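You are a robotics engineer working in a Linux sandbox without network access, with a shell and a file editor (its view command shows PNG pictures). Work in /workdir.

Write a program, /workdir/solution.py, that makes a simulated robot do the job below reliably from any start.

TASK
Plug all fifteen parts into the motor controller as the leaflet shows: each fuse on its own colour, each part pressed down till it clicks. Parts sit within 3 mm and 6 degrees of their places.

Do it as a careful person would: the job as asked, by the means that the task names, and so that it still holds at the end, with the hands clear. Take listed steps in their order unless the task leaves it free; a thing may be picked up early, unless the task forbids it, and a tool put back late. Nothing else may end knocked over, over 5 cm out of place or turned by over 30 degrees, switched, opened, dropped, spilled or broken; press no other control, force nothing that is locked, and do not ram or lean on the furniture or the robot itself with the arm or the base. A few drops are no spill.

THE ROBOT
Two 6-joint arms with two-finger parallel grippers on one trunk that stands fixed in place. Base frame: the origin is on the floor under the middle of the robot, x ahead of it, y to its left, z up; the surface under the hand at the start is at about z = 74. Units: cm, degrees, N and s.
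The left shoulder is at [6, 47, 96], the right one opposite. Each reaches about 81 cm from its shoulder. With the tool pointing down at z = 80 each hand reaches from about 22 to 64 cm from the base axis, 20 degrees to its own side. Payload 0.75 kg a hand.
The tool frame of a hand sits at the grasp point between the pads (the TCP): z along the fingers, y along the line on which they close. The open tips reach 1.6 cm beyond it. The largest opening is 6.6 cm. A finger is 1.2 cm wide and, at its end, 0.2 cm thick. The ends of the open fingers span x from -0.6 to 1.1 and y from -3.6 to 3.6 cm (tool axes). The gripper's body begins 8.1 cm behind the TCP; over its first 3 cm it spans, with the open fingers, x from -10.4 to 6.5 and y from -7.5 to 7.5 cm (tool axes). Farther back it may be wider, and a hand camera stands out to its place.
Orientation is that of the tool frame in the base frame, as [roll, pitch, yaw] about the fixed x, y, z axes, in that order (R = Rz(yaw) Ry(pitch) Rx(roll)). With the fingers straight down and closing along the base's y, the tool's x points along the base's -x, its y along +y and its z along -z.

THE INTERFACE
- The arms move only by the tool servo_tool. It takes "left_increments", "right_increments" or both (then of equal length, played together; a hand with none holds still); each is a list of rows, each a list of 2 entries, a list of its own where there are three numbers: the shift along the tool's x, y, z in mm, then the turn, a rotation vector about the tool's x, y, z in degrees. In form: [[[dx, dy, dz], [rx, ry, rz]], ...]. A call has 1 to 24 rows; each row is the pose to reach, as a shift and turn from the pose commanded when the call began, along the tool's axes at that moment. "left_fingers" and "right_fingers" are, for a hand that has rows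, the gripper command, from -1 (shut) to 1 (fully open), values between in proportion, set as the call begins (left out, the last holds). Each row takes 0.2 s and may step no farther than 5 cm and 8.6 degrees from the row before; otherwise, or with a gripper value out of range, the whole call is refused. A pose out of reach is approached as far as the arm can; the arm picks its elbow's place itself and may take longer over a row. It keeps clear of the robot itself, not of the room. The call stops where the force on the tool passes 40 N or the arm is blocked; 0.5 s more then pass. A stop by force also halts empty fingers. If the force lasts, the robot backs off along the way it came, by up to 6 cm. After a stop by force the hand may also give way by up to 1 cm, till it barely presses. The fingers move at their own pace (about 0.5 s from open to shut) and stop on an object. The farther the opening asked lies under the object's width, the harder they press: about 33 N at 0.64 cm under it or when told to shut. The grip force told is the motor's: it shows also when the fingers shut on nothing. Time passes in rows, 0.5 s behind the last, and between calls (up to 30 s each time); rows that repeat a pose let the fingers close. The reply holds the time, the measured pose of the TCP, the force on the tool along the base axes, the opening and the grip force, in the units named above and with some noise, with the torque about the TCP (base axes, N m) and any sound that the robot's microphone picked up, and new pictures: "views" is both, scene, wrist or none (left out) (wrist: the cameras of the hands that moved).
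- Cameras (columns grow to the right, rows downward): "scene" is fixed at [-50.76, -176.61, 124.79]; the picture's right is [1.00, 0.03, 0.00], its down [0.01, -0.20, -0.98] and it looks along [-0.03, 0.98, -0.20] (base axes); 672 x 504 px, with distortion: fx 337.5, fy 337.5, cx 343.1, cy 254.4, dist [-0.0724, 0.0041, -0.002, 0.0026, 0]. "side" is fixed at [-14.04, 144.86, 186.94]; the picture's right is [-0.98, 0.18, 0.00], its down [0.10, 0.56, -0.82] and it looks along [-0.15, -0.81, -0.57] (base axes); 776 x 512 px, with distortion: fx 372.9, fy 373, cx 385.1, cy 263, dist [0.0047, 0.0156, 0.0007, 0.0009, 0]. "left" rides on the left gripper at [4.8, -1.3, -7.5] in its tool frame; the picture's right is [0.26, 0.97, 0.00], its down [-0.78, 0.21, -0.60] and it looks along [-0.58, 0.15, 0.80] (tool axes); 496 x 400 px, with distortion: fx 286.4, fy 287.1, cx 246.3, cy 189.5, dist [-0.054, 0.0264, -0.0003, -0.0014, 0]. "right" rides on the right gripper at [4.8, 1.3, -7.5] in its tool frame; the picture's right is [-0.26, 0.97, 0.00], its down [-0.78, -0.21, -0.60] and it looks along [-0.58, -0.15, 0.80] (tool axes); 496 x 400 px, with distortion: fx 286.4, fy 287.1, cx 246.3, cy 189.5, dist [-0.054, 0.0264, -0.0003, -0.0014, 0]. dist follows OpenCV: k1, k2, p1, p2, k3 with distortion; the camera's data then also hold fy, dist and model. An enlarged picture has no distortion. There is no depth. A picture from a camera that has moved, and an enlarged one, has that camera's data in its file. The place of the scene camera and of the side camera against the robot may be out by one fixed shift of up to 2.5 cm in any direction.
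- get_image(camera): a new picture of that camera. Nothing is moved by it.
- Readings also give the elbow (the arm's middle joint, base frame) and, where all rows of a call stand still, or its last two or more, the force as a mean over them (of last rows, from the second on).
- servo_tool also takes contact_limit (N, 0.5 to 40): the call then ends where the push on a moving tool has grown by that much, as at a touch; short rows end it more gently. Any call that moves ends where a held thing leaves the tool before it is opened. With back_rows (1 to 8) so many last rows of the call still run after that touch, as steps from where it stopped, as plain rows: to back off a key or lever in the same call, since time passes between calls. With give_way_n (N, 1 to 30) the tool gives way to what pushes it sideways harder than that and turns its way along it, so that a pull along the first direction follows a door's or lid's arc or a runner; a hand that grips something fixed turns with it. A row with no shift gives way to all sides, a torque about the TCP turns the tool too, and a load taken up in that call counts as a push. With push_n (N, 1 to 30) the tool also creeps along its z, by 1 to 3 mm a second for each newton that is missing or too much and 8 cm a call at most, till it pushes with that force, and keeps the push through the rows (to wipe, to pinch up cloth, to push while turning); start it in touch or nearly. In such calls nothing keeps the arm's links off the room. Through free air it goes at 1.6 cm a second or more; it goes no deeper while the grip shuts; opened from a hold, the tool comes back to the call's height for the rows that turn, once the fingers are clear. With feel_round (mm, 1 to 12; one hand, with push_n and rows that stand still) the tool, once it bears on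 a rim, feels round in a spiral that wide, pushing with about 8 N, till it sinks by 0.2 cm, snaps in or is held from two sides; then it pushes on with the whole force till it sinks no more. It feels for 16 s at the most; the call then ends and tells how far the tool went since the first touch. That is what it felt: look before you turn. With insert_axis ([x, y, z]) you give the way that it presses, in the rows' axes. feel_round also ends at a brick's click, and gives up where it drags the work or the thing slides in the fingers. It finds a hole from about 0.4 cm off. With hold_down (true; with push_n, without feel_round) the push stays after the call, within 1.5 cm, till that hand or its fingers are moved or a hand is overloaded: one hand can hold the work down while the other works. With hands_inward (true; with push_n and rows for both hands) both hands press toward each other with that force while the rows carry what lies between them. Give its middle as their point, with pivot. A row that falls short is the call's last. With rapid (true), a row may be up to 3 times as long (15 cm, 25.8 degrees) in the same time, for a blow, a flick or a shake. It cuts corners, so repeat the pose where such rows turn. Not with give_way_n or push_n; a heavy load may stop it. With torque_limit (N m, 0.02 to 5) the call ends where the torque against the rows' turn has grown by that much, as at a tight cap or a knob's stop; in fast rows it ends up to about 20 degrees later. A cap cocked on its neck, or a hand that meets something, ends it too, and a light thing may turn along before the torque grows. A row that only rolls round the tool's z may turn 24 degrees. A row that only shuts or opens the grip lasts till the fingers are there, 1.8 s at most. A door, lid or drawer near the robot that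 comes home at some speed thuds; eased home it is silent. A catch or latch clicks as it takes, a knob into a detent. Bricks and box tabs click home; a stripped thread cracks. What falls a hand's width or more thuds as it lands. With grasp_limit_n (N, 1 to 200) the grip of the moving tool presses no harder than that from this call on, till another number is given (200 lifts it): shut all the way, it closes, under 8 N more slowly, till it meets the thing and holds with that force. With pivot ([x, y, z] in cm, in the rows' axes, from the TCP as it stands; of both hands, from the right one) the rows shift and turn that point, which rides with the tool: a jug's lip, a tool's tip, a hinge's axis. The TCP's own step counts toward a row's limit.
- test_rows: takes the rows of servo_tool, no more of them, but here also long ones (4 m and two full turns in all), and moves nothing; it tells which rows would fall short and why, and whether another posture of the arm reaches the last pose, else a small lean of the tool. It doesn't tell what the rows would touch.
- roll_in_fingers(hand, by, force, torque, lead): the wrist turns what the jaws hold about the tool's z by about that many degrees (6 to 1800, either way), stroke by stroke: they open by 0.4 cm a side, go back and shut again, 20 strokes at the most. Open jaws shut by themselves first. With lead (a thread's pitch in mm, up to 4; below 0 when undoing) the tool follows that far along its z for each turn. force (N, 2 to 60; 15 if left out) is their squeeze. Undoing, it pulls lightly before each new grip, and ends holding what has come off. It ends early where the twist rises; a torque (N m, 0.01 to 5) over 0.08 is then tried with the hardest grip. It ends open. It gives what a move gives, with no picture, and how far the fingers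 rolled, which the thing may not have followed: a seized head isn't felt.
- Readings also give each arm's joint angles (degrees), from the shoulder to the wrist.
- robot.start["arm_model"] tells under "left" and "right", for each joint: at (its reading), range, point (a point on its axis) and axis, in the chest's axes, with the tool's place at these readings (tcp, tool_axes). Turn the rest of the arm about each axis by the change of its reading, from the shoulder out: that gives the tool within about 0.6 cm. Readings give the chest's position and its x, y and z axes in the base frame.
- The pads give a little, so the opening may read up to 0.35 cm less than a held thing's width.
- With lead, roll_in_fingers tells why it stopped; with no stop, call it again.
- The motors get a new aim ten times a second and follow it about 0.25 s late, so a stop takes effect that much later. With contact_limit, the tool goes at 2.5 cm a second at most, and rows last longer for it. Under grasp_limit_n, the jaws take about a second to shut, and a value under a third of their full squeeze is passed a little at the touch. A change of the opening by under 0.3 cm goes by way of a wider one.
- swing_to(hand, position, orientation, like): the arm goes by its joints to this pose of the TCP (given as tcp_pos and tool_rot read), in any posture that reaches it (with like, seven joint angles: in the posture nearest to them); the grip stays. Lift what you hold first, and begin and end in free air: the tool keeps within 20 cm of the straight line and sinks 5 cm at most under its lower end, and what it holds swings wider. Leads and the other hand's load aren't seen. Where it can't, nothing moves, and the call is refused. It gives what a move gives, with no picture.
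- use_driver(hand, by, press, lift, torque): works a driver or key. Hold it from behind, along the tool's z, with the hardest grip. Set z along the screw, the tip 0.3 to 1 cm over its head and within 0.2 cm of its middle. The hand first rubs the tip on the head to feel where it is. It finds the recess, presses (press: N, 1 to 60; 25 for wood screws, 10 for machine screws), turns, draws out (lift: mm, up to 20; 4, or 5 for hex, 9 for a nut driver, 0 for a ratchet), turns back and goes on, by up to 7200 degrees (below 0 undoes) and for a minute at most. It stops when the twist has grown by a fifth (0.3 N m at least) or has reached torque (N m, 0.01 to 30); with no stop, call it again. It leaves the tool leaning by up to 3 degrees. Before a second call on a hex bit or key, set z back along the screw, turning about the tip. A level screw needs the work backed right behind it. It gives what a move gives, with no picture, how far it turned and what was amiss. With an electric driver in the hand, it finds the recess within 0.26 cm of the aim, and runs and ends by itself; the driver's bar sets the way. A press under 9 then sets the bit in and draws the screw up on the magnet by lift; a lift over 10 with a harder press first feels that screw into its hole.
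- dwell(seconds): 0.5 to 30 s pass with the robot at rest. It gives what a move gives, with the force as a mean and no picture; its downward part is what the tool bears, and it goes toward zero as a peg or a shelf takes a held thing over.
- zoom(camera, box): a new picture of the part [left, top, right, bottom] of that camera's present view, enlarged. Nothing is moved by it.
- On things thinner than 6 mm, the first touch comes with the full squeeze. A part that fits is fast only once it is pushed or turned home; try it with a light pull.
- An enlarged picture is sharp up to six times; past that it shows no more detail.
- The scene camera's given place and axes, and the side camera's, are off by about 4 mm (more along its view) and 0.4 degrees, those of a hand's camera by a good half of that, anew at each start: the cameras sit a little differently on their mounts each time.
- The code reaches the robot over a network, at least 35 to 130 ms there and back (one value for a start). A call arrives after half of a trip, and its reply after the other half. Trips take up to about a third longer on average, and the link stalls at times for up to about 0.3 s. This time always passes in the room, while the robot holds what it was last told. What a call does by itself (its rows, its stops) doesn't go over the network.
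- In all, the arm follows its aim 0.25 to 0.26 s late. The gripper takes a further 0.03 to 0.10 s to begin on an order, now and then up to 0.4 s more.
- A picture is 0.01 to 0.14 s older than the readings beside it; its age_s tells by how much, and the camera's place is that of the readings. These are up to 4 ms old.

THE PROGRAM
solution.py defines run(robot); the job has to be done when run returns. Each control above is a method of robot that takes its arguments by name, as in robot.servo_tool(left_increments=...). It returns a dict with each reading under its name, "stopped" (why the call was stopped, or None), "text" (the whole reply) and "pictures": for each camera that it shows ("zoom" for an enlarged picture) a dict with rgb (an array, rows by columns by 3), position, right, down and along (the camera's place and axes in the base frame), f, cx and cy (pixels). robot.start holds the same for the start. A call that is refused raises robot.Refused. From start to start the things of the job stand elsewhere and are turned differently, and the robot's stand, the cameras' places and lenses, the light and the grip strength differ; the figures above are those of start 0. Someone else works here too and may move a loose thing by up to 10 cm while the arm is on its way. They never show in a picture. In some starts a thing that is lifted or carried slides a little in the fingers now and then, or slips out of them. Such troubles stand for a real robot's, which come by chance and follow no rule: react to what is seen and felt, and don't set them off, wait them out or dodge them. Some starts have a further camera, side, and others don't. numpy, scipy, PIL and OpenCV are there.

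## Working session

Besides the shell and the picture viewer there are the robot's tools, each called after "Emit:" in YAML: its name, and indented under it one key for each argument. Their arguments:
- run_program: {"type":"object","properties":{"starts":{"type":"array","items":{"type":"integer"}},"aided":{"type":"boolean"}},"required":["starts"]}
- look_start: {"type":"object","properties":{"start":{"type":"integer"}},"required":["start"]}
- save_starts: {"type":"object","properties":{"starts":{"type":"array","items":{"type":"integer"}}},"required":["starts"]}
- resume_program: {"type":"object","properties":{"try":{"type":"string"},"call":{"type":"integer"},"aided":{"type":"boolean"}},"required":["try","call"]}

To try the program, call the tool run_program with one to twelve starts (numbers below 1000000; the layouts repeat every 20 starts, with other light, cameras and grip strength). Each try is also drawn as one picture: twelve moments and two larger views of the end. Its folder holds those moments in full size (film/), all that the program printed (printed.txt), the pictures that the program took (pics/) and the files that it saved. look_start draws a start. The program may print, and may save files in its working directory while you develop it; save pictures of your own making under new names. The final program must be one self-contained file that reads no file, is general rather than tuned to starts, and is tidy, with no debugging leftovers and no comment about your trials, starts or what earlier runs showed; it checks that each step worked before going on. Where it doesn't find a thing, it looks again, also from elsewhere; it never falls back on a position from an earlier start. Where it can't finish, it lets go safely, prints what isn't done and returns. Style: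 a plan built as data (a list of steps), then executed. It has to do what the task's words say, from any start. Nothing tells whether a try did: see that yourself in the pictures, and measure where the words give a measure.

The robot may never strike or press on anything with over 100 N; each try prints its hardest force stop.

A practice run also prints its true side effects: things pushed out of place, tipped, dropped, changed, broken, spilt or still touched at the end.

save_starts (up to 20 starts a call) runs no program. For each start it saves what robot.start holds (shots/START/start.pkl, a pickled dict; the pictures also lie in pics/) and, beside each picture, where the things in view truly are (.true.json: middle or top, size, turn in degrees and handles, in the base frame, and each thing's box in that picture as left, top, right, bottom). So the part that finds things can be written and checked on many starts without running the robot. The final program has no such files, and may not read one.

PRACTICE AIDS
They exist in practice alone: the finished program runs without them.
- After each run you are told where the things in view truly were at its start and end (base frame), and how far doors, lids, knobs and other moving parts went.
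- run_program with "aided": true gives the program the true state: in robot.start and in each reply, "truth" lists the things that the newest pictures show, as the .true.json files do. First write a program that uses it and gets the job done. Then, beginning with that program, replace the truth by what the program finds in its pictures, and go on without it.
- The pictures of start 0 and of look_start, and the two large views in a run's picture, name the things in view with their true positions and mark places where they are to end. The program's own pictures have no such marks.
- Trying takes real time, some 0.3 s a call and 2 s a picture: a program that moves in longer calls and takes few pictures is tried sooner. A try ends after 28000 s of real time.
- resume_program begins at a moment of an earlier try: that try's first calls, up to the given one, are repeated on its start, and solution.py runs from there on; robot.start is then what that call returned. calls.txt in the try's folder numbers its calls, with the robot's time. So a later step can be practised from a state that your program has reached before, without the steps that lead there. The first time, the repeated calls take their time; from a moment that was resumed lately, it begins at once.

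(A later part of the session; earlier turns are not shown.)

Emit:
run_program:
  starts: [84,85,86,87,88,89,90,91,92,93,94,95]

```text
start 84: the program ran to its end; ended at 988 s after 779 calls; force stops 0; side effects: none; picture: runs/048_start84/film.png
truly, at the start (base frame, cm): processor module middle [49.0, -24.3, 76.1], turned -90.0 degrees; display module middle [63.0, 24.5, 76.2], turned -90.0 degrees; driver module middle [56.0, 26.9, 76.4], turned -90.0 degrees; driver module middle [56.0, 21.6, 76.4], turned -90.0 degrees; driver module middle [56.0, 16.3, 76.4], turned -90.0 degrees; terminal plug middle [63.0, -17.3, 76.5], turned -90.0 degrees; terminal plug middle [63.0, -22.6, 76.5], turned -90.0 degrees; terminal plug middle [63.0, -27.9, 76.5], turned -90.0 degrees; plug-in relay middle [49.0, 25.0, 77.3], turned -90.0 degrees; plug-in relay middle [49.0, 17.5, 77.3], turned -90.0 degrees; red fuse middle [56.0, -22.6, 76.2], turned -90.0 degrees; blue fuse middle [56.0, -27.9, 76.2], turned -90.0 degrees; yellow fuse middle [56.0, -17.3, 76.2], turned -90.0 degrees; encoder knob middle [63.0, 17.0, 76.8], turned -90.0 degrees; encoder knob middle [49.0, -17.3, 76.8], turned -90.0 degrees; cup carrier middle [52.5, 59.5, 76.9], turned -90.0 degrees
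truly, at the end (base frame, cm): processor module middle [49.6, 7.9, 77.5], turned -90.0 degrees; display module middle [49.6, 0.5, 77.6], turned -90.0 degrees; driver module middle [54.8, 8.9, 77.7], turned -90.0 degrees; driver module middle [54.8, 4.7, 77.7], turned -90.0 degrees; driver module middle [54.8, 0.5, 77.7], turned -90.0 degrees; terminal plug middle [60.2, 0.5, 77.8], turned -90.0 degrees; terminal plug middle [60.2, 4.7, 77.8], turned -90.0 degrees; terminal plug middle [60.2, 8.9, 77.8], turned -91.0 degrees; plug-in relay middle [60.1, -4.7, 78.6], turned -90.0 degrees; plug-in relay middle [60.1, -9.9, 78.6], turned -90.0 degrees; red fuse middle [54.9, -3.9, 77.6], turned -90.0 degrees; blue fuse middle [54.9, -7.3, 77.6], turned -90.0 degrees; yellow fuse middle [54.9, -10.7, 77.6], turned -90.0 degrees; encoder knob middle [49.6, -5.3, 78.1], turned -63.0 degrees; encoder knob middle [49.5, -10.1, 78.1], turned -90.0 degrees; small black lid middle [46.8, 35.4, 75.8], turned -90.0 degrees
All fifteen parts have clicked home.

start 85: the program ran to its end; ended at 990 s after 808 calls; force stops 0; side effects: none; picture: runs/048_start85/film.png
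truly, at the start (base frame, cm): processor module middle [49.0, -24.3, 76.1], turned -90.0 degrees; display module middle [63.0, 24.5, 76.2], turned -90.0 degrees; driver module middle [56.0, 26.9, 76.4], turned -90.0 degrees; driver module middle [56.0, 21.6, 76.4], turned -90.0 degrees; driver module middle [56.0, 16.3, 76.4], turned -90.0 degrees; terminal plug middle [63.0, -17.3, 76.5], turned -90.0 degrees; terminal plug middle [63.0, -22.6, 76.5], turned -90.0 degrees; terminal plug middle [63.0, -27.9, 76.5], turned -90.0 degrees; plug-in relay middle [49.0, 25.0, 77.3], turned -90.0 degrees; plug-in relay middle [49.0, 17.5, 77.3], turned -90.0 degrees; red fuse middle [56.0, -22.6, 76.2], turned -90.0 degrees; blue fuse middle [56.0, -27.9, 76.2], turned -90.0 degrees; yellow fuse middle [56.0, -17.3, 76.2], turned -90.0 degrees; encoder knob middle [63.0, 17.0, 76.8], turned -90.0 degrees; encoder knob middle [49.0, -17.3, 76.8], turned -90.0 degrees; cup carrier middle [52.5, 59.5, 76.9], turned -90.0 degrees
truly, at the end (base frame, cm): processor module middle [49.7, 7.9, 77.4], turned -91.0 degrees; display module middle [49.6, 0.5, 77.5], turned -91.0 degrees; driver module middle [55.0, 8.8, 77.7], turned -91.0 degrees; driver module middle [54.9, 4.6, 77.7], turned -91.0 degrees; driver module middle [54.8, 0.4, 77.7], turned -91.0 degrees; terminal plug middle [60.2, 0.3, 77.8], turned -91.0 degrees; terminal plug middle [60.3, 4.5, 77.8], turned -91.0 degrees; terminal plug middle [60.3, 8.7, 77.8], turned -92.0 degrees; plug-in relay middle [60.1, -4.9, 78.6], turned -90.0 degrees; plug-in relay middle [60.0, -10.1, 78.6], turned -91.0 degrees; red fuse middle [54.9, -4.0, 77.6], turned -91.0 degrees; blue fuse middle [54.8, -7.4, 77.6], turned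 -91.0 degrees; yellow fuse middle [54.8, -10.8, 77.6], turned -91.0 degrees; encoder knob middle [49.5, -5.3, 78.1], turned -90.0 degrees; encoder knob middle [49.4, -10.1, 78.1], turned -91.0 degrees; small black lid middle [46.8, 35.4, 75.8], turned -90.0 degrees
All fifteen parts have clicked home.

start 86: the program ran to its end; ended at 1069 s after 534 calls; force stops 0; side effects: none; picture: runs/048_start86/film.png
truly, at the start (base frame, cm): processor module middle [49.0, -24.3, 76.1], turned -90.0 degrees; display module middle [63.0, 24.5, 76.2], turned -90.0 degrees; terminal plug middle [63.0, -17.3, 76.5], turned -90.0 degrees; terminal plug middle [63.0, -22.6, 76.5], turned -90.0 degrees; terminal plug middle [63.0, -27.9, 76.5], turned -90.0 degrees; plug-in relay middle [49.0, 25.0, 77.3], turned -90.0 degrees; plug-in relay middle [49.0, 17.5, 77.3], turned -90.0 degrees; red fuse middle [56.0, -22.6, 76.2], turned -90.0 degrees; blue fuse middle [56.0, -27.9, 76.2], turned -90.0 degrees; yellow fuse middle [56.0, -17.3, 76.2], turned -90.0 degrees; encoder knob middle [49.0, -17.3, 76.8], turned -90.0 degrees; cup carrier middle [52.5, 59.5, 76.9], turned -90.0 degrees; cup practice board middle [56.0, 61.0, 75.5], turned -90.0 degrees; small black lid middle [47.5, 44.7, 75.8], turned -90.0 degrees; carrier handle middle [66.5, 59.5, 81.1], turned -90.0 degrees; black patch lead middle [44.8, -44.3, 74.3]
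truly, at the end (base frame, cm): processor module middle [49.0, -24.3, 76.1], turned -90.0 degrees; display module middle [63.0, 24.5, 76.2], turned -90.0 degrees; driver module middle [56.0, 26.9, 76.4], turned -90.0 degrees; driver module middle [56.0, 21.6, 76.4], turned -90.0 degrees; driver module middle [56.0, 16.3, 76.4], turned -90.0 degrees; terminal plug middle [72.3, -9.7, 74.8], turned 90.0 degrees; terminal plug middle [63.0, -22.6, 76.5], turned -90.0 degrees; terminal plug middle [63.0, -27.9, 76.5], turned -90.0 degrees; plug-in relay middle [49.0, 25.0, 77.3], turned -90.0 degrees; plug-in relay middle [49.0, 17.5, 77.3], turned -90.0 degrees; red fuse middle [56.0, -22.6, 76.2], turned -90.0 degrees; blue fuse middle [56.0, -27.9, 76.2], turned -90.0 degrees; yellow fuse middle [56.0, -17.3, 76.2], turned -90.0 degrees; encoder knob middle [63.0, 17.0, 76.8], turned -90.0 degrees; encoder knob middle [49.0, -17.3, 76.8], turned -90.0 degrees; small black lid middle [46.8, 35.4, 75.8], turned -90.0 degrees
While trying to plug a terminal plug into MOTOR 3: stopped in row 12 (left hand): the held thing left the tool; the commanded pose is now the measured one
While trying to plug a terminal plug into MOTOR 3: there is no way to take the terminal plug
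While trying to plug a terminal plug into MOTOR 3: there is no way to take the terminal plug
While trying to plug a terminal plug into MOTOR 3: there is no way to take the terminal plug
While trying to plug a terminal plug into MOTOR 3: a terminal plug is nowhere to be seen
While trying to plug a terminal plug into MOTOR 3: there is no way to take the terminal plug
While trying to plug a terminal plug into MOTOR 3: there is no way to take the terminal plug
While trying to plug a terminal plug into MOTOR 3: there is no way to take the terminal plug
While trying to plug a terminal plug into MOTOR 3: there is no way to take the terminal plug
While trying to plug a terminal plug into MOTOR 3: a terminal plug is nowhere to be seen
Not done: plug a terminal plug into MOTOR 3; plug a terminal plug into MOTOR 2; plug a terminal plug into MOTOR 1; plug a relay into RELAY 1; plug a relay into RELAY 2; plug a driver into DRIVER 1; plug a driver into DRIVER 2; plug a driver into DRIVER 3; plug a red fuse into 10 A; plug a blue fuse into 15 A; plug a yellow fuse into 20 A; plug a processor into PROCESSOR; plug a display into DISPLAY; plug a knob into SPEED; plug a knob into TORQUE; look over the board; attend to the parts in doubt

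start 87: the program ran to its end; ended at 1060 s after 823 calls; force stops 0; side effects: none; picture: runs/048_start87/film.png
truly, at the start (base frame, cm): processor module middle [49.0, -24.3, 76.1], turned -90.0 degrees; display module middle [63.0, 24.5, 76.2], turned -90.0 degrees; driver module middle [56.0, 26.9, 76.4], turned -90.0 degrees; driver module middle [56.0, 21.6, 76.4], turned -90.0 degrees; driver module middle [56.0, 16.3, 76.4], turned -90.0 degrees; terminal plug middle [63.0, -17.3, 76.5], turned -90.0 degrees; terminal plug middle [63.0, -22.6, 76.5], turned -90.0 degrees; terminal plug middle [63.0, -27.9, 76.5], turned -90.0 degrees; plug-in relay middle [49.0, 25.0, 77.3], turned -90.0 degrees; plug-in relay middle [49.0, 17.5, 77.3], turned -90.0 degrees; red fuse middle [56.0, -22.6, 76.2], turned -90.0 degrees; blue fuse middle [56.0, -27.9, 76.2], turned -90.0 degrees; yellow fuse middle [56.0, -17.3, 76.2], turned -90.0 degrees; encoder knob middle [63.0, 17.0, 76.8], turned -90.0 degrees; encoder knob middle [49.0, -17.3, 76.8], turned -90.0 degrees; controller main board middle [55.0, -0.5, 76.7], turned -90.0 degrees
truly, at the end (base frame, cm): processor module middle [49.5, 8.1, 77.5], turned -91.0 degrees; display module middle [49.4, 0.7, 77.6], turned -90.0 degrees; driver module middle [54.7, 9.0, 77.7], turned -91.0 degrees; driver module middle [54.6, 4.8, 77.7], turned -91.0 degrees; driver module middle [54.6, 0.6, 77.7], turned -90.0 degrees; terminal plug middle [60.0, 0.6, 77.8], turned -91.0 degrees; terminal plug middle [60.0, 4.8, 77.8], turned -91.0 degrees; terminal plug middle [60.1, 9.0, 77.8], turned -91.0 degrees; plug-in relay middle [59.9, -4.6, 78.6], turned -91.0 degrees; plug-in relay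 middle [59.8, -9.8, 78.7], turned -90.0 degrees; red fuse middle [54.7, -3.8, 77.6], turned -91.0 degrees; blue fuse middle [54.6, -7.2, 77.6], turned -91.0 degrees; yellow fuse middle [54.6, -10.6, 77.5], turned -91.0 degrees; encoder knob middle [49.3, -5.1, 78.1], turned -90.0 degrees; encoder knob middle [49.3, -9.9, 78.1], turned -91.0 degrees; small black lid middle [46.8, 35.4, 75.8], turned -90.0 degrees
While trying to plug a processor into PROCESSOR: the fingers did not take the processor
All fifteen parts have clicked home.

start 88: the program ran to its end; ended at 990 s after 797 calls; force stops 0; side effects: none; picture: runs/048_start88/film.png
truly, at the start (base frame, cm): processor module middle [49.0, -24.2, 76.1], turned -90.0 degrees; display module middle [63.0, 24.5, 76.2], turned -90.0 degrees; driver module middle [56.0, 26.9, 76.4], turned -90.0 degrees; driver module middle [56.0, 21.6, 76.4], turned -90.0 degrees; driver module middle [56.0, 16.3, 76.4], turned -90.0 degrees; terminal plug middle [63.0, -17.3, 76.5], turned -90.0 degrees; terminal plug middle [63.0, -22.6, 76.5], turned -90.0 degrees; terminal plug middle [63.0, -27.9, 76.5], turned -90.0 degrees; plug-in relay middle [49.0, 25.0, 77.3], turned -90.0 degrees; plug-in relay middle [49.0, 17.5, 77.3], turned -90.0 degrees; encoder knob middle [63.0, 17.0, 76.8], turned -90.0 degrees; encoder knob middle [49.0, -17.3, 76.8], turned -90.0 degrees; red patch lead middle [44.9, -58.8, 74.3]; small black lid middle [46.8, 35.4, 75.8], turned -90.0 degrees; controller main board middle [55.0, -0.5, 76.7], turned -90.0 degrees; red patch plug middle [54.9, -63.3, 74.6], turned -90.0 degrees
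truly, at the end (base frame, cm): processor module middle [49.6, 7.8, 77.4], turned -90.0 degrees; display module middle [49.6, 0.4, 77.5], turned -89.0 degrees; driver module middle [54.8, 8.8, 77.7], turned -90.0 degrees; driver module middle [54.8, 4.6, 77.7], turned -90.0 degrees; driver module middle [54.8, 0.4, 77.7], turned -90.0 degrees; terminal plug middle [60.2, 0.4, 77.8], turned -90.0 degrees; terminal plug middle [60.2, 4.6, 77.8], turned -90.0 degrees; terminal plug middle [60.2, 8.8, 77.9], turned -91.0 degrees; plug-in relay middle [60.2, -4.8, 78.6], turned -90.0 degrees; plug-in relay middle [60.1, -10.0, 78.6], turned -90.0 degrees; red fuse middle [54.9, -4.0, 77.6], turned -90.0 degrees; blue fuse middle [54.9, -7.4, 77.5], turned -90.0 degrees; yellow fuse middle [54.9, -10.8, 77.5], turned -90.0 degrees; encoder knob middle [49.6, -5.4, 78.1], turned -90.0 degrees; encoder knob middle [49.6, -10.2, 78.1], turned -90.0 degrees; small black lid middle [46.8, 35.4, 75.8], turned -90.0 degrees
All fifteen parts have clicked home.

start 89: the program ran to its end; ended at 1081 s after 877 calls; force stops 1, the hardest at 40 N; side effects: none; picture: runs/048_start89/film.png
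truly, at the start (base frame, cm): processor module middle [49.0, -24.3, 76.1], turned -90.0 degrees; display module middle [63.0, 24.5, 76.2], turned -90.0 degrees; driver module middle [56.0, 26.9, 76.4], turned -90.0 degrees; driver module middle [56.0, 21.6, 76.4], turned -90.0 degrees; driver module middle [56.0, 16.3, 76.4], turned -90.0 degrees; terminal plug middle [63.0, -17.3, 76.5], turned -90.0 degrees; terminal plug middle [63.0, -22.6, 76.5], turned -90.0 degrees; terminal plug middle [63.0, -27.9, 76.5], turned -90.0 degrees; plug-in relay middle [49.0, 25.0, 77.3], turned -90.0 degrees; plug-in relay middle [49.0, 17.5, 77.3], turned -90.0 degrees; red fuse middle [56.0, -22.6, 76.2], turned -90.0 degrees; blue fuse middle [56.0, -27.9, 76.2], turned -90.0 degrees; yellow fuse middle [56.0, -17.3, 76.2], turned -90.0 degrees; encoder knob middle [63.0, 17.0, 76.8], turned -90.0 degrees; encoder knob middle [49.0, -17.3, 76.8], turned -90.0 degrees; cup carrier middle [52.5, 59.5, 76.9], turned -90.0 degrees
truly, at the end (base frame, cm): processor module middle [48.0, 7.8, 77.4], turned -85.0 degrees; display module middle [48.6, 0.4, 77.5], turned -85.0 degrees; driver module middle [53.1, 9.2, 77.7], turned -85.0 degrees; driver module middle [53.5, 5.1, 77.7], turned -85.0 degrees; driver module middle [53.8, 0.9, 77.7], turned -85.0 degrees; terminal plug middle [59.2, 1.3, 77.8], turned -85.0 degrees; terminal plug middle [58.8, 5.5, 77.8], turned -85.0 degrees; terminal plug middle [58.5, 9.7, 77.8], turned -85.0 degrees; plug-in relay middle [59.6, -3.9, 78.6], turned -85.0 degrees; plug-in relay middle [60.1, -9.0, 78.6], turned -85.0 degrees; red fuse middle [54.3, -3.5, 77.6], turned -85.0 degrees; blue fuse middle [54.6, -6.9, 77.5], turned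 -85.0 degrees; yellow fuse middle [54.9, -10.3, 77.6], turned -85.0 degrees; encoder knob middle [49.1, -5.4, 78.1], turned -85.0 degrees; encoder knob middle [49.5, -10.1, 78.1], turned -84.0 degrees; small black lid middle [46.8, 35.4, 75.8], turned -90.0 degrees
While trying to plug a terminal plug into MOTOR 1: the terminal plug did not come up
All fifteen parts have clicked home.

start 90: the program ran to its end; ended at 949 s after 791 calls; force stops 0; side effects: none; picture: runs/048_start90/film.png
truly, at the start (base frame, cm): processor module middle [49.0, -24.2, 76.1], turned -90.0 degrees; display module middle [63.0, 24.5, 76.2], turned -90.0 degrees; driver module middle [56.0, 26.9, 76.4], turned -90.0 degrees; driver module middle [56.0, 21.6, 76.4], turned -90.0 degrees; driver module middle [56.0, 16.3, 76.4], turned -90.0 degrees; terminal plug middle [63.0, -17.3, 76.5], turned -90.0 degrees; terminal plug middle [63.0, -22.6, 76.5], turned -90.0 degrees; terminal plug middle [63.0, -27.9, 76.5], turned -90.0 degrees; plug-in relay middle [49.0, 25.0, 77.3], turned -90.0 degrees; plug-in relay middle [49.0, 17.5, 77.3], turned -90.0 degrees; red fuse middle [56.0, -22.6, 76.2], turned -90.0 degrees; blue fuse middle [56.0, -27.9, 76.2], turned -90.0 degrees; yellow fuse middle [56.0, -17.3, 76.2], turned -90.0 degrees; encoder knob middle [63.0, 17.0, 76.8], turned -90.0 degrees; encoder knob middle [49.0, -17.3, 76.8], turned -90.0 degrees; cup carrier middle [52.5, 59.5, 76.9], turned -90.0 degrees
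truly, at the end (base frame, cm): processor module middle [49.5, 7.9, 77.4], turned -91.0 degrees; display module middle [49.4, 0.4, 77.5], turned -90.0 degrees; driver module middle [54.7, 8.8, 77.7], turned -91.0 degrees; driver module middle [54.7, 4.6, 77.7], turned -91.0 degrees; driver module middle [54.6, 0.4, 77.7], turned -91.0 degrees; terminal plug middle [60.0, 0.3, 77.8], turned -91.0 degrees; terminal plug middle [60.0, 4.5, 77.8], turned -91.0 degrees; terminal plug middle [60.1, 8.7, 77.8], turned -91.0 degrees; plug-in relay middle [59.9, -4.9, 78.6], turned -90.0 degrees; plug-in relay middle [59.9, -10.1, 78.6], turned -91.0 degrees; red fuse middle [54.7, -4.1, 77.6], turned -91.0 degrees; blue fuse middle [54.7, -7.5, 77.6], turned -91.0 degrees; yellow fuse middle [54.6, -10.9, 77.5], turned -91.0 degrees; encoder knob middle [49.3, -5.4, 78.1], turned -90.0 degrees; encoder knob middle [49.3, -10.2, 78.1], turned -91.0 degrees; small black lid middle [46.8, 35.4, 75.8], turned -90.0 degrees
All fifteen parts have clicked home.

start 91: the program ran to its end; ended at 1008 s after 812 calls; force stops 0; side effects: none; picture: runs/048_start91/film.png
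truly, at the start (base frame, cm): processor module middle [49.0, -24.3, 76.1], turned -90.0 degrees; display module middle [63.0, 24.5, 76.2], turned -90.0 degrees; driver module middle [56.0, 26.9, 76.4], turned -90.0 degrees; driver module middle [56.0, 21.6, 76.4], turned -90.0 degrees; driver module middle [56.0, 16.3, 76.4], turned -90.0 degrees; terminal plug middle [63.0, -17.3, 76.5], turned -90.0 degrees; terminal plug middle [63.0, -22.6, 76.5], turned -90.0 degrees; terminal plug middle [63.0, -27.9, 76.5], turned -90.0 degrees; plug-in relay middle [49.0, 25.0, 77.3], turned -90.0 degrees; plug-in relay middle [49.0, 17.5, 77.3], turned -90.0 degrees; red fuse middle [56.0, -22.6, 76.2], turned -90.0 degrees; blue fuse middle [56.0, -27.9, 76.2], turned -90.0 degrees; yellow fuse middle [56.0, -17.3, 76.2], turned -90.0 degrees; encoder knob middle [63.0, 17.0, 76.8], turned -90.0 degrees; encoder knob middle [49.0, -17.3, 76.8], turned -90.0 degrees; controller main board middle [55.0, -0.5, 76.7], turned -90.0 degrees
truly, at the end (base frame, cm): processor module middle [49.7, 7.9, 77.4], turned -90.0 degrees; display module middle [49.7, 0.4, 77.6], turned -90.0 degrees; driver module middle [54.9, 8.8, 77.7], turned -90.0 degrees; driver module middle [54.9, 4.6, 77.7], turned -90.0 degrees; driver module middle [54.9, 0.4, 77.7], turned -90.0 degrees; terminal plug middle [60.3, 0.4, 77.8], turned -90.0 degrees; terminal plug middle [60.3, 4.6, 77.8], turned -90.0 degrees; terminal plug middle [60.3, 8.8, 77.8], turned -90.0 degrees; plug-in relay middle [60.3, -4.8, 78.6], turned -90.0 degrees; plug-in relay middle [60.3, -10.0, 78.6], turned -90.0 degrees; red fuse middle [55.1, -4.0, 77.6], turned -90.0 degrees; blue fuse middle [55.1, -7.4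, 77.6], turned -90.0 degrees; yellow fuse middle [55.1, -10.8, 77.6], turned -90.0 degrees; encoder knob middle [49.7, -5.4, 78.1], turned -90.0 degrees; encoder knob middle [49.7, -10.2, 78.1], turned -90.0 degrees; small black lid middle [46.8, 35.4, 75.8], turned -90.0 degrees
All fifteen parts have clicked home.

start 92: the program ran to its end; ended at 995 s after 804 calls; force stops 0; side effects: none; picture: runs/048_start92/film.png
truly, at the start (base frame, cm): processor module middle [49.0, -24.3, 76.1], turned -90.0 degrees; display module middle [63.0, 24.5, 76.2], turned -90.0 degrees; driver module middle [56.0, 26.9, 76.4], turned -90.0 degrees; driver module middle [56.0, 21.6, 76.4], turned -90.0 degrees; driver module middle [56.0, 16.3, 76.4], turned -90.0 degrees; terminal plug middle [63.0, -17.3, 76.5], turned -90.0 degrees; terminal plug middle [63.0, -22.6, 76.5], turned -90.0 degrees; terminal plug middle [63.0, -27.9, 76.5], turned -90.0 degrees; plug-in relay middle [49.0, 25.0, 77.3], turned -90.0 degrees; plug-in relay middle [49.0, 17.5, 77.3], turned -90.0 degrees; red fuse middle [56.0, -22.6, 76.2], turned -90.0 degrees; blue fuse middle [56.0, -27.9, 76.2], turned -90.0 degrees; yellow fuse middle [56.0, -17.3, 76.2], turned -90.0 degrees; encoder knob middle [63.0, 17.0, 76.8], turned -90.0 degrees; encoder knob middle [49.0, -17.3, 76.8], turned -90.0 degrees; cup carrier middle [52.5, 59.5, 76.9], turned -90.0 degrees
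truly, at the end (base frame, cm): processor module middle [49.6, 7.8, 77.5], turned -91.0 degrees; display module middle [49.5, 0.3, 77.5], turned -90.0 degrees; driver module middle [54.8, 8.6, 77.7], turned -91.0 degrees; driver module middle [54.7, 4.4, 77.7], turned -91.0 degrees; driver module middle [54.7, 0.2, 77.7], turned -91.0 degrees; terminal plug middle [60.0, 0.1, 77.8], turned -90.0 degrees; terminal plug middle [60.1, 4.3, 77.8], turned -91.0 degrees; terminal plug middle [60.2, 8.5, 77.8], turned -92.0 degrees; plug-in relay middle [59.9, -5.1, 78.6], turned -91.0 degrees; plug-in relay middle [59.8, -10.3, 78.6], turned -91.0 degrees; red fuse middle [54.7, -4.2, 77.6], turned -91.0 degrees; blue fuse middle [54.7, -7.6, 77.5], turned -91.0 degrees; yellow fuse middle [54.6, -11.0, 77.6], turned -91.0 degrees; encoder knob middle [49.3, -5.5, 78.1], turned -91.0 degrees; encoder knob middle [49.2, -10.3, 78.1], turned -91.0 degrees; small black lid middle [46.8, 35.4, 75.8], turned -90.0 degrees
All fifteen parts have clicked home.

start 93: the program ran to its end; ended at 1003 s after 818 calls; force stops 0; side effects: none; picture: runs/048_start93/film.png
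truly, at the start (base frame, cm): processor module middle [49.0, -24.3, 76.1], turned -90.0 degrees; display module middle [63.0, 24.5, 76.2], turned -90.0 degrees; driver module middle [56.0, 26.9, 76.4], turned -90.0 degrees; driver module middle [56.0, 21.6, 76.4], turned -90.0 degrees; driver module middle [56.0, 16.3, 76.4], turned -90.0 degrees; terminal plug middle [63.0, -17.3, 76.5], turned -90.0 degrees; terminal plug middle [63.0, -22.6, 76.5], turned -90.0 degrees; terminal plug middle [63.0, -27.9, 76.5], turned -90.0 degrees; plug-in relay middle [49.0, 25.0, 77.3], turned -90.0 degrees; plug-in relay middle [49.0, 17.5, 77.3], turned -90.0 degrees; red fuse middle [56.0, -22.6, 76.2], turned -90.0 degrees; blue fuse middle [56.0, -27.9, 76.2], turned -90.0 degrees; yellow fuse middle [56.0, -17.3, 76.2], turned -90.0 degrees; encoder knob middle [63.0, 17.0, 76.8], turned -90.0 degrees; encoder knob middle [49.0, -17.3, 76.8], turned -90.0 degrees; cup carrier middle [52.5, 59.5, 76.9], turned -90.0 degrees
truly, at the end (base frame, cm): processor module middle [49.7, 8.0, 77.5], turned -91.0 degrees; display module middle [49.5, 0.5, 77.5], turned -91.0 degrees; driver module middle [54.9, 8.8, 77.7], turned -91.0 degrees; driver module middle [54.8, 4.7, 77.7], turned -91.0 degrees; driver module middle [54.7, 0.5, 77.7], turned -91.0 degrees; terminal plug middle [60.1, 0.3, 77.8], turned -91.0 degrees; terminal plug middle [60.2, 4.6, 77.8], turned -90.0 degrees; terminal plug middle [60.3, 8.8, 77.8], turned -91.0 degrees; plug-in relay middle [60.0, -4.9, 78.6], turned -90.0 degrees; plug-in relay middle [59.9, -10.0, 78.6], turned -91.0 degrees; red fuse middle [54.8, -4.0, 77.6], turned -91.0 degrees; blue fuse middle [54.8, -7.4, 77.6], turned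 -91.0 degrees; yellow fuse middle [54.7, -10.8, 77.6], turned -91.0 degrees; encoder knob middle [49.4, -5.3, 78.1], turned -111.0 degrees; encoder knob middle [49.3, -10.1, 78.1], turned -91.0 degrees; small black lid middle [46.8, 35.4, 75.8], turned -90.0 degrees
All fifteen parts have clicked home.

start 94: the program ran to its end; ended at 1019 s after 815 calls; force stops 0; side effects: none; picture: runs/048_start94/film.png
truly, at the start (base frame, cm): processor module middle [49.0, -24.3, 76.1], turned -90.0 degrees; display module middle [63.0, 24.5, 76.2], turned -90.0 degrees; driver module middle [56.0, 26.9, 76.4], turned -90.0 degrees; driver module middle [56.0, 21.6, 76.4], turned -90.0 degrees; driver module middle [56.0, 16.3, 76.4], turned -90.0 degrees; terminal plug middle [63.0, -17.3, 76.5], turned -90.0 degrees; terminal plug middle [63.0, -22.6, 76.5], turned -90.0 degrees; terminal plug middle [63.0, -27.9, 76.5], turned -90.0 degrees; plug-in relay middle [49.0, 25.0, 77.3], turned -90.0 degrees; plug-in relay middle [49.0, 17.5, 77.3], turned -90.0 degrees; red fuse middle [56.0, -22.6, 76.2], turned -90.0 degrees; blue fuse middle [56.0, -27.9, 76.2], turned -90.0 degrees; yellow fuse middle [56.0, -17.3, 76.2], turned -90.0 degrees; encoder knob middle [63.0, 17.0, 76.8], turned -90.0 degrees; encoder knob middle [49.0, -17.3, 76.8], turned -90.0 degrees; controller main board middle [55.0, -0.5, 76.7], turned -90.0 degrees
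truly, at the end (base frame, cm): processor module middle [49.7, 7.9, 77.5], turned -91.0 degrees; display module middle [49.6, 0.5, 77.5], turned -91.0 degrees; driver module middle [54.9, 8.8, 77.7], turned -91.0 degrees; driver module middle [54.8, 4.6, 77.7], turned -91.0 degrees; driver module middle [54.8, 0.4, 77.7], turned -91.0 degrees; terminal plug middle [60.2, 0.3, 77.8], turned -91.0 degrees; terminal plug middle [60.2, 4.5, 77.8], turned -91.0 degrees; terminal plug middle [60.3, 8.7, 77.8], turned -91.0 degrees; plug-in relay middle [60.1, -4.9, 78.6], turned -90.0 degrees; plug-in relay middle [60.0, -10.1, 78.6], turned -91.0 degrees; red fuse middle [54.9, -4.0, 77.5], turned -91.0 degrees; blue fuse middle [54.8, -7.4, 77.5], turned -91.0 degrees; yellow fuse middle [54.8, -10.8, 77.6], turned -91.0 degrees; encoder knob middle [49.5, -5.3, 78.1], turned -90.0 degrees; encoder knob middle [49.4, -10.1, 78.1], turned -90.0 degrees; small black lid middle [46.8, 35.4, 75.8], turned -90.0 degrees
All fifteen parts have clicked home.

start 95: the program ran to its end; ended at 1002 s after 802 calls; force stops 0; side effects: none; picture: runs/048_start95/film.png
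truly, at the start (base frame, cm): processor module middle [49.0, -24.3, 76.1], turned -90.0 degrees; display module middle [63.0, 24.5, 76.2], turned -90.0 degrees; driver module middle [56.0, 26.9, 76.4], turned -90.0 degrees; driver module middle [56.0, 21.6, 76.4], turned -90.0 degrees; driver module middle [56.0, 16.3, 76.4], turned -90.0 degrees; terminal plug middle [63.0, -17.3, 76.5], turned -90.0 degrees; terminal plug middle [63.0, -22.6, 76.5], turned -90.0 degrees; terminal plug middle [63.0, -27.9, 76.5], turned -90.0 degrees; plug-in relay middle [49.0, 25.0, 77.3], turned -90.0 degrees; plug-in relay middle [49.0, 17.5, 77.3], turned -90.0 degrees; red fuse middle [56.0, -22.6, 76.2], turned -90.0 degrees; blue fuse middle [56.0, -27.9, 76.2], turned -90.0 degrees; yellow fuse middle [56.0, -17.3, 76.2], turned -90.0 degrees; encoder knob middle [63.0, 17.0, 76.8], turned -90.0 degrees; encoder knob middle [49.0, -17.3, 76.8], turned -90.0 degrees; controller main board middle [55.0, -0.5, 76.7], turned -90.0 degrees
truly, at the end (base frame, cm): processor module middle [49.7, 7.9, 77.4], turned -92.0 degrees; display module middle [49.4, 0.5, 77.5], turned -91.0 degrees; driver module middle [54.9, 8.7, 77.7], turned -92.0 degrees; driver module middle [54.8, 4.5, 77.7], turned -92.0 degrees; driver module middle [54.6, 0.3, 77.7], turned -92.0 degrees; terminal plug middle [60.0, 0.2, 77.8], turned -92.0 degrees; terminal plug middle [60.2, 4.4, 77.8], turned -92.0 degrees; terminal plug middle [60.3, 8.6, 77.8], turned -93.0 degrees; plug-in relay middle [59.9, -5.0, 78.7], turned -91.0 degrees; plug-in relay middle [59.7, -10.2, 78.6], turned -92.0 degrees; red fuse middle [54.7, -4.1, 77.6], turned -92.0 degrees; blue fuse middle [54.6, -7.5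, 77.6], turned -92.0 degrees; yellow fuse middle [54.5, -10.9, 77.6], turned -92.0 degrees; encoder knob middle [49.3, -5.3, 78.1], turned -80.0 degrees; encoder knob middle [49.1, -10.1, 78.1], turned -93.0 degrees; small black lid middle [46.8, 35.4, 75.8], turned -90.0 degrees
All fifteen parts have clicked home.
```

```bash
cd /workdir && wc -l solution.py src/*.py && diff <(cat src/[a-z]_*.py) solution.py && echo same && ls runs | tail -15
```

```text
  2029 solution.py
   162 src/a_geometry.py
   194 src/b_kit.py
   281 src/c_vision.py
   329 src/d_hand.py
   335 src/e_world.py
   190 src/f_grasps.py
   492 src/g_work.py
    46 src/h_plan.py
  4058 total
same
047_start52
047_start61
047_start70
048_start84
048_start85
048_start86
048_start87
048_start88
048_start89
048_start90
048_start91
048_start92
048_start93
048_start94
048_start95
```

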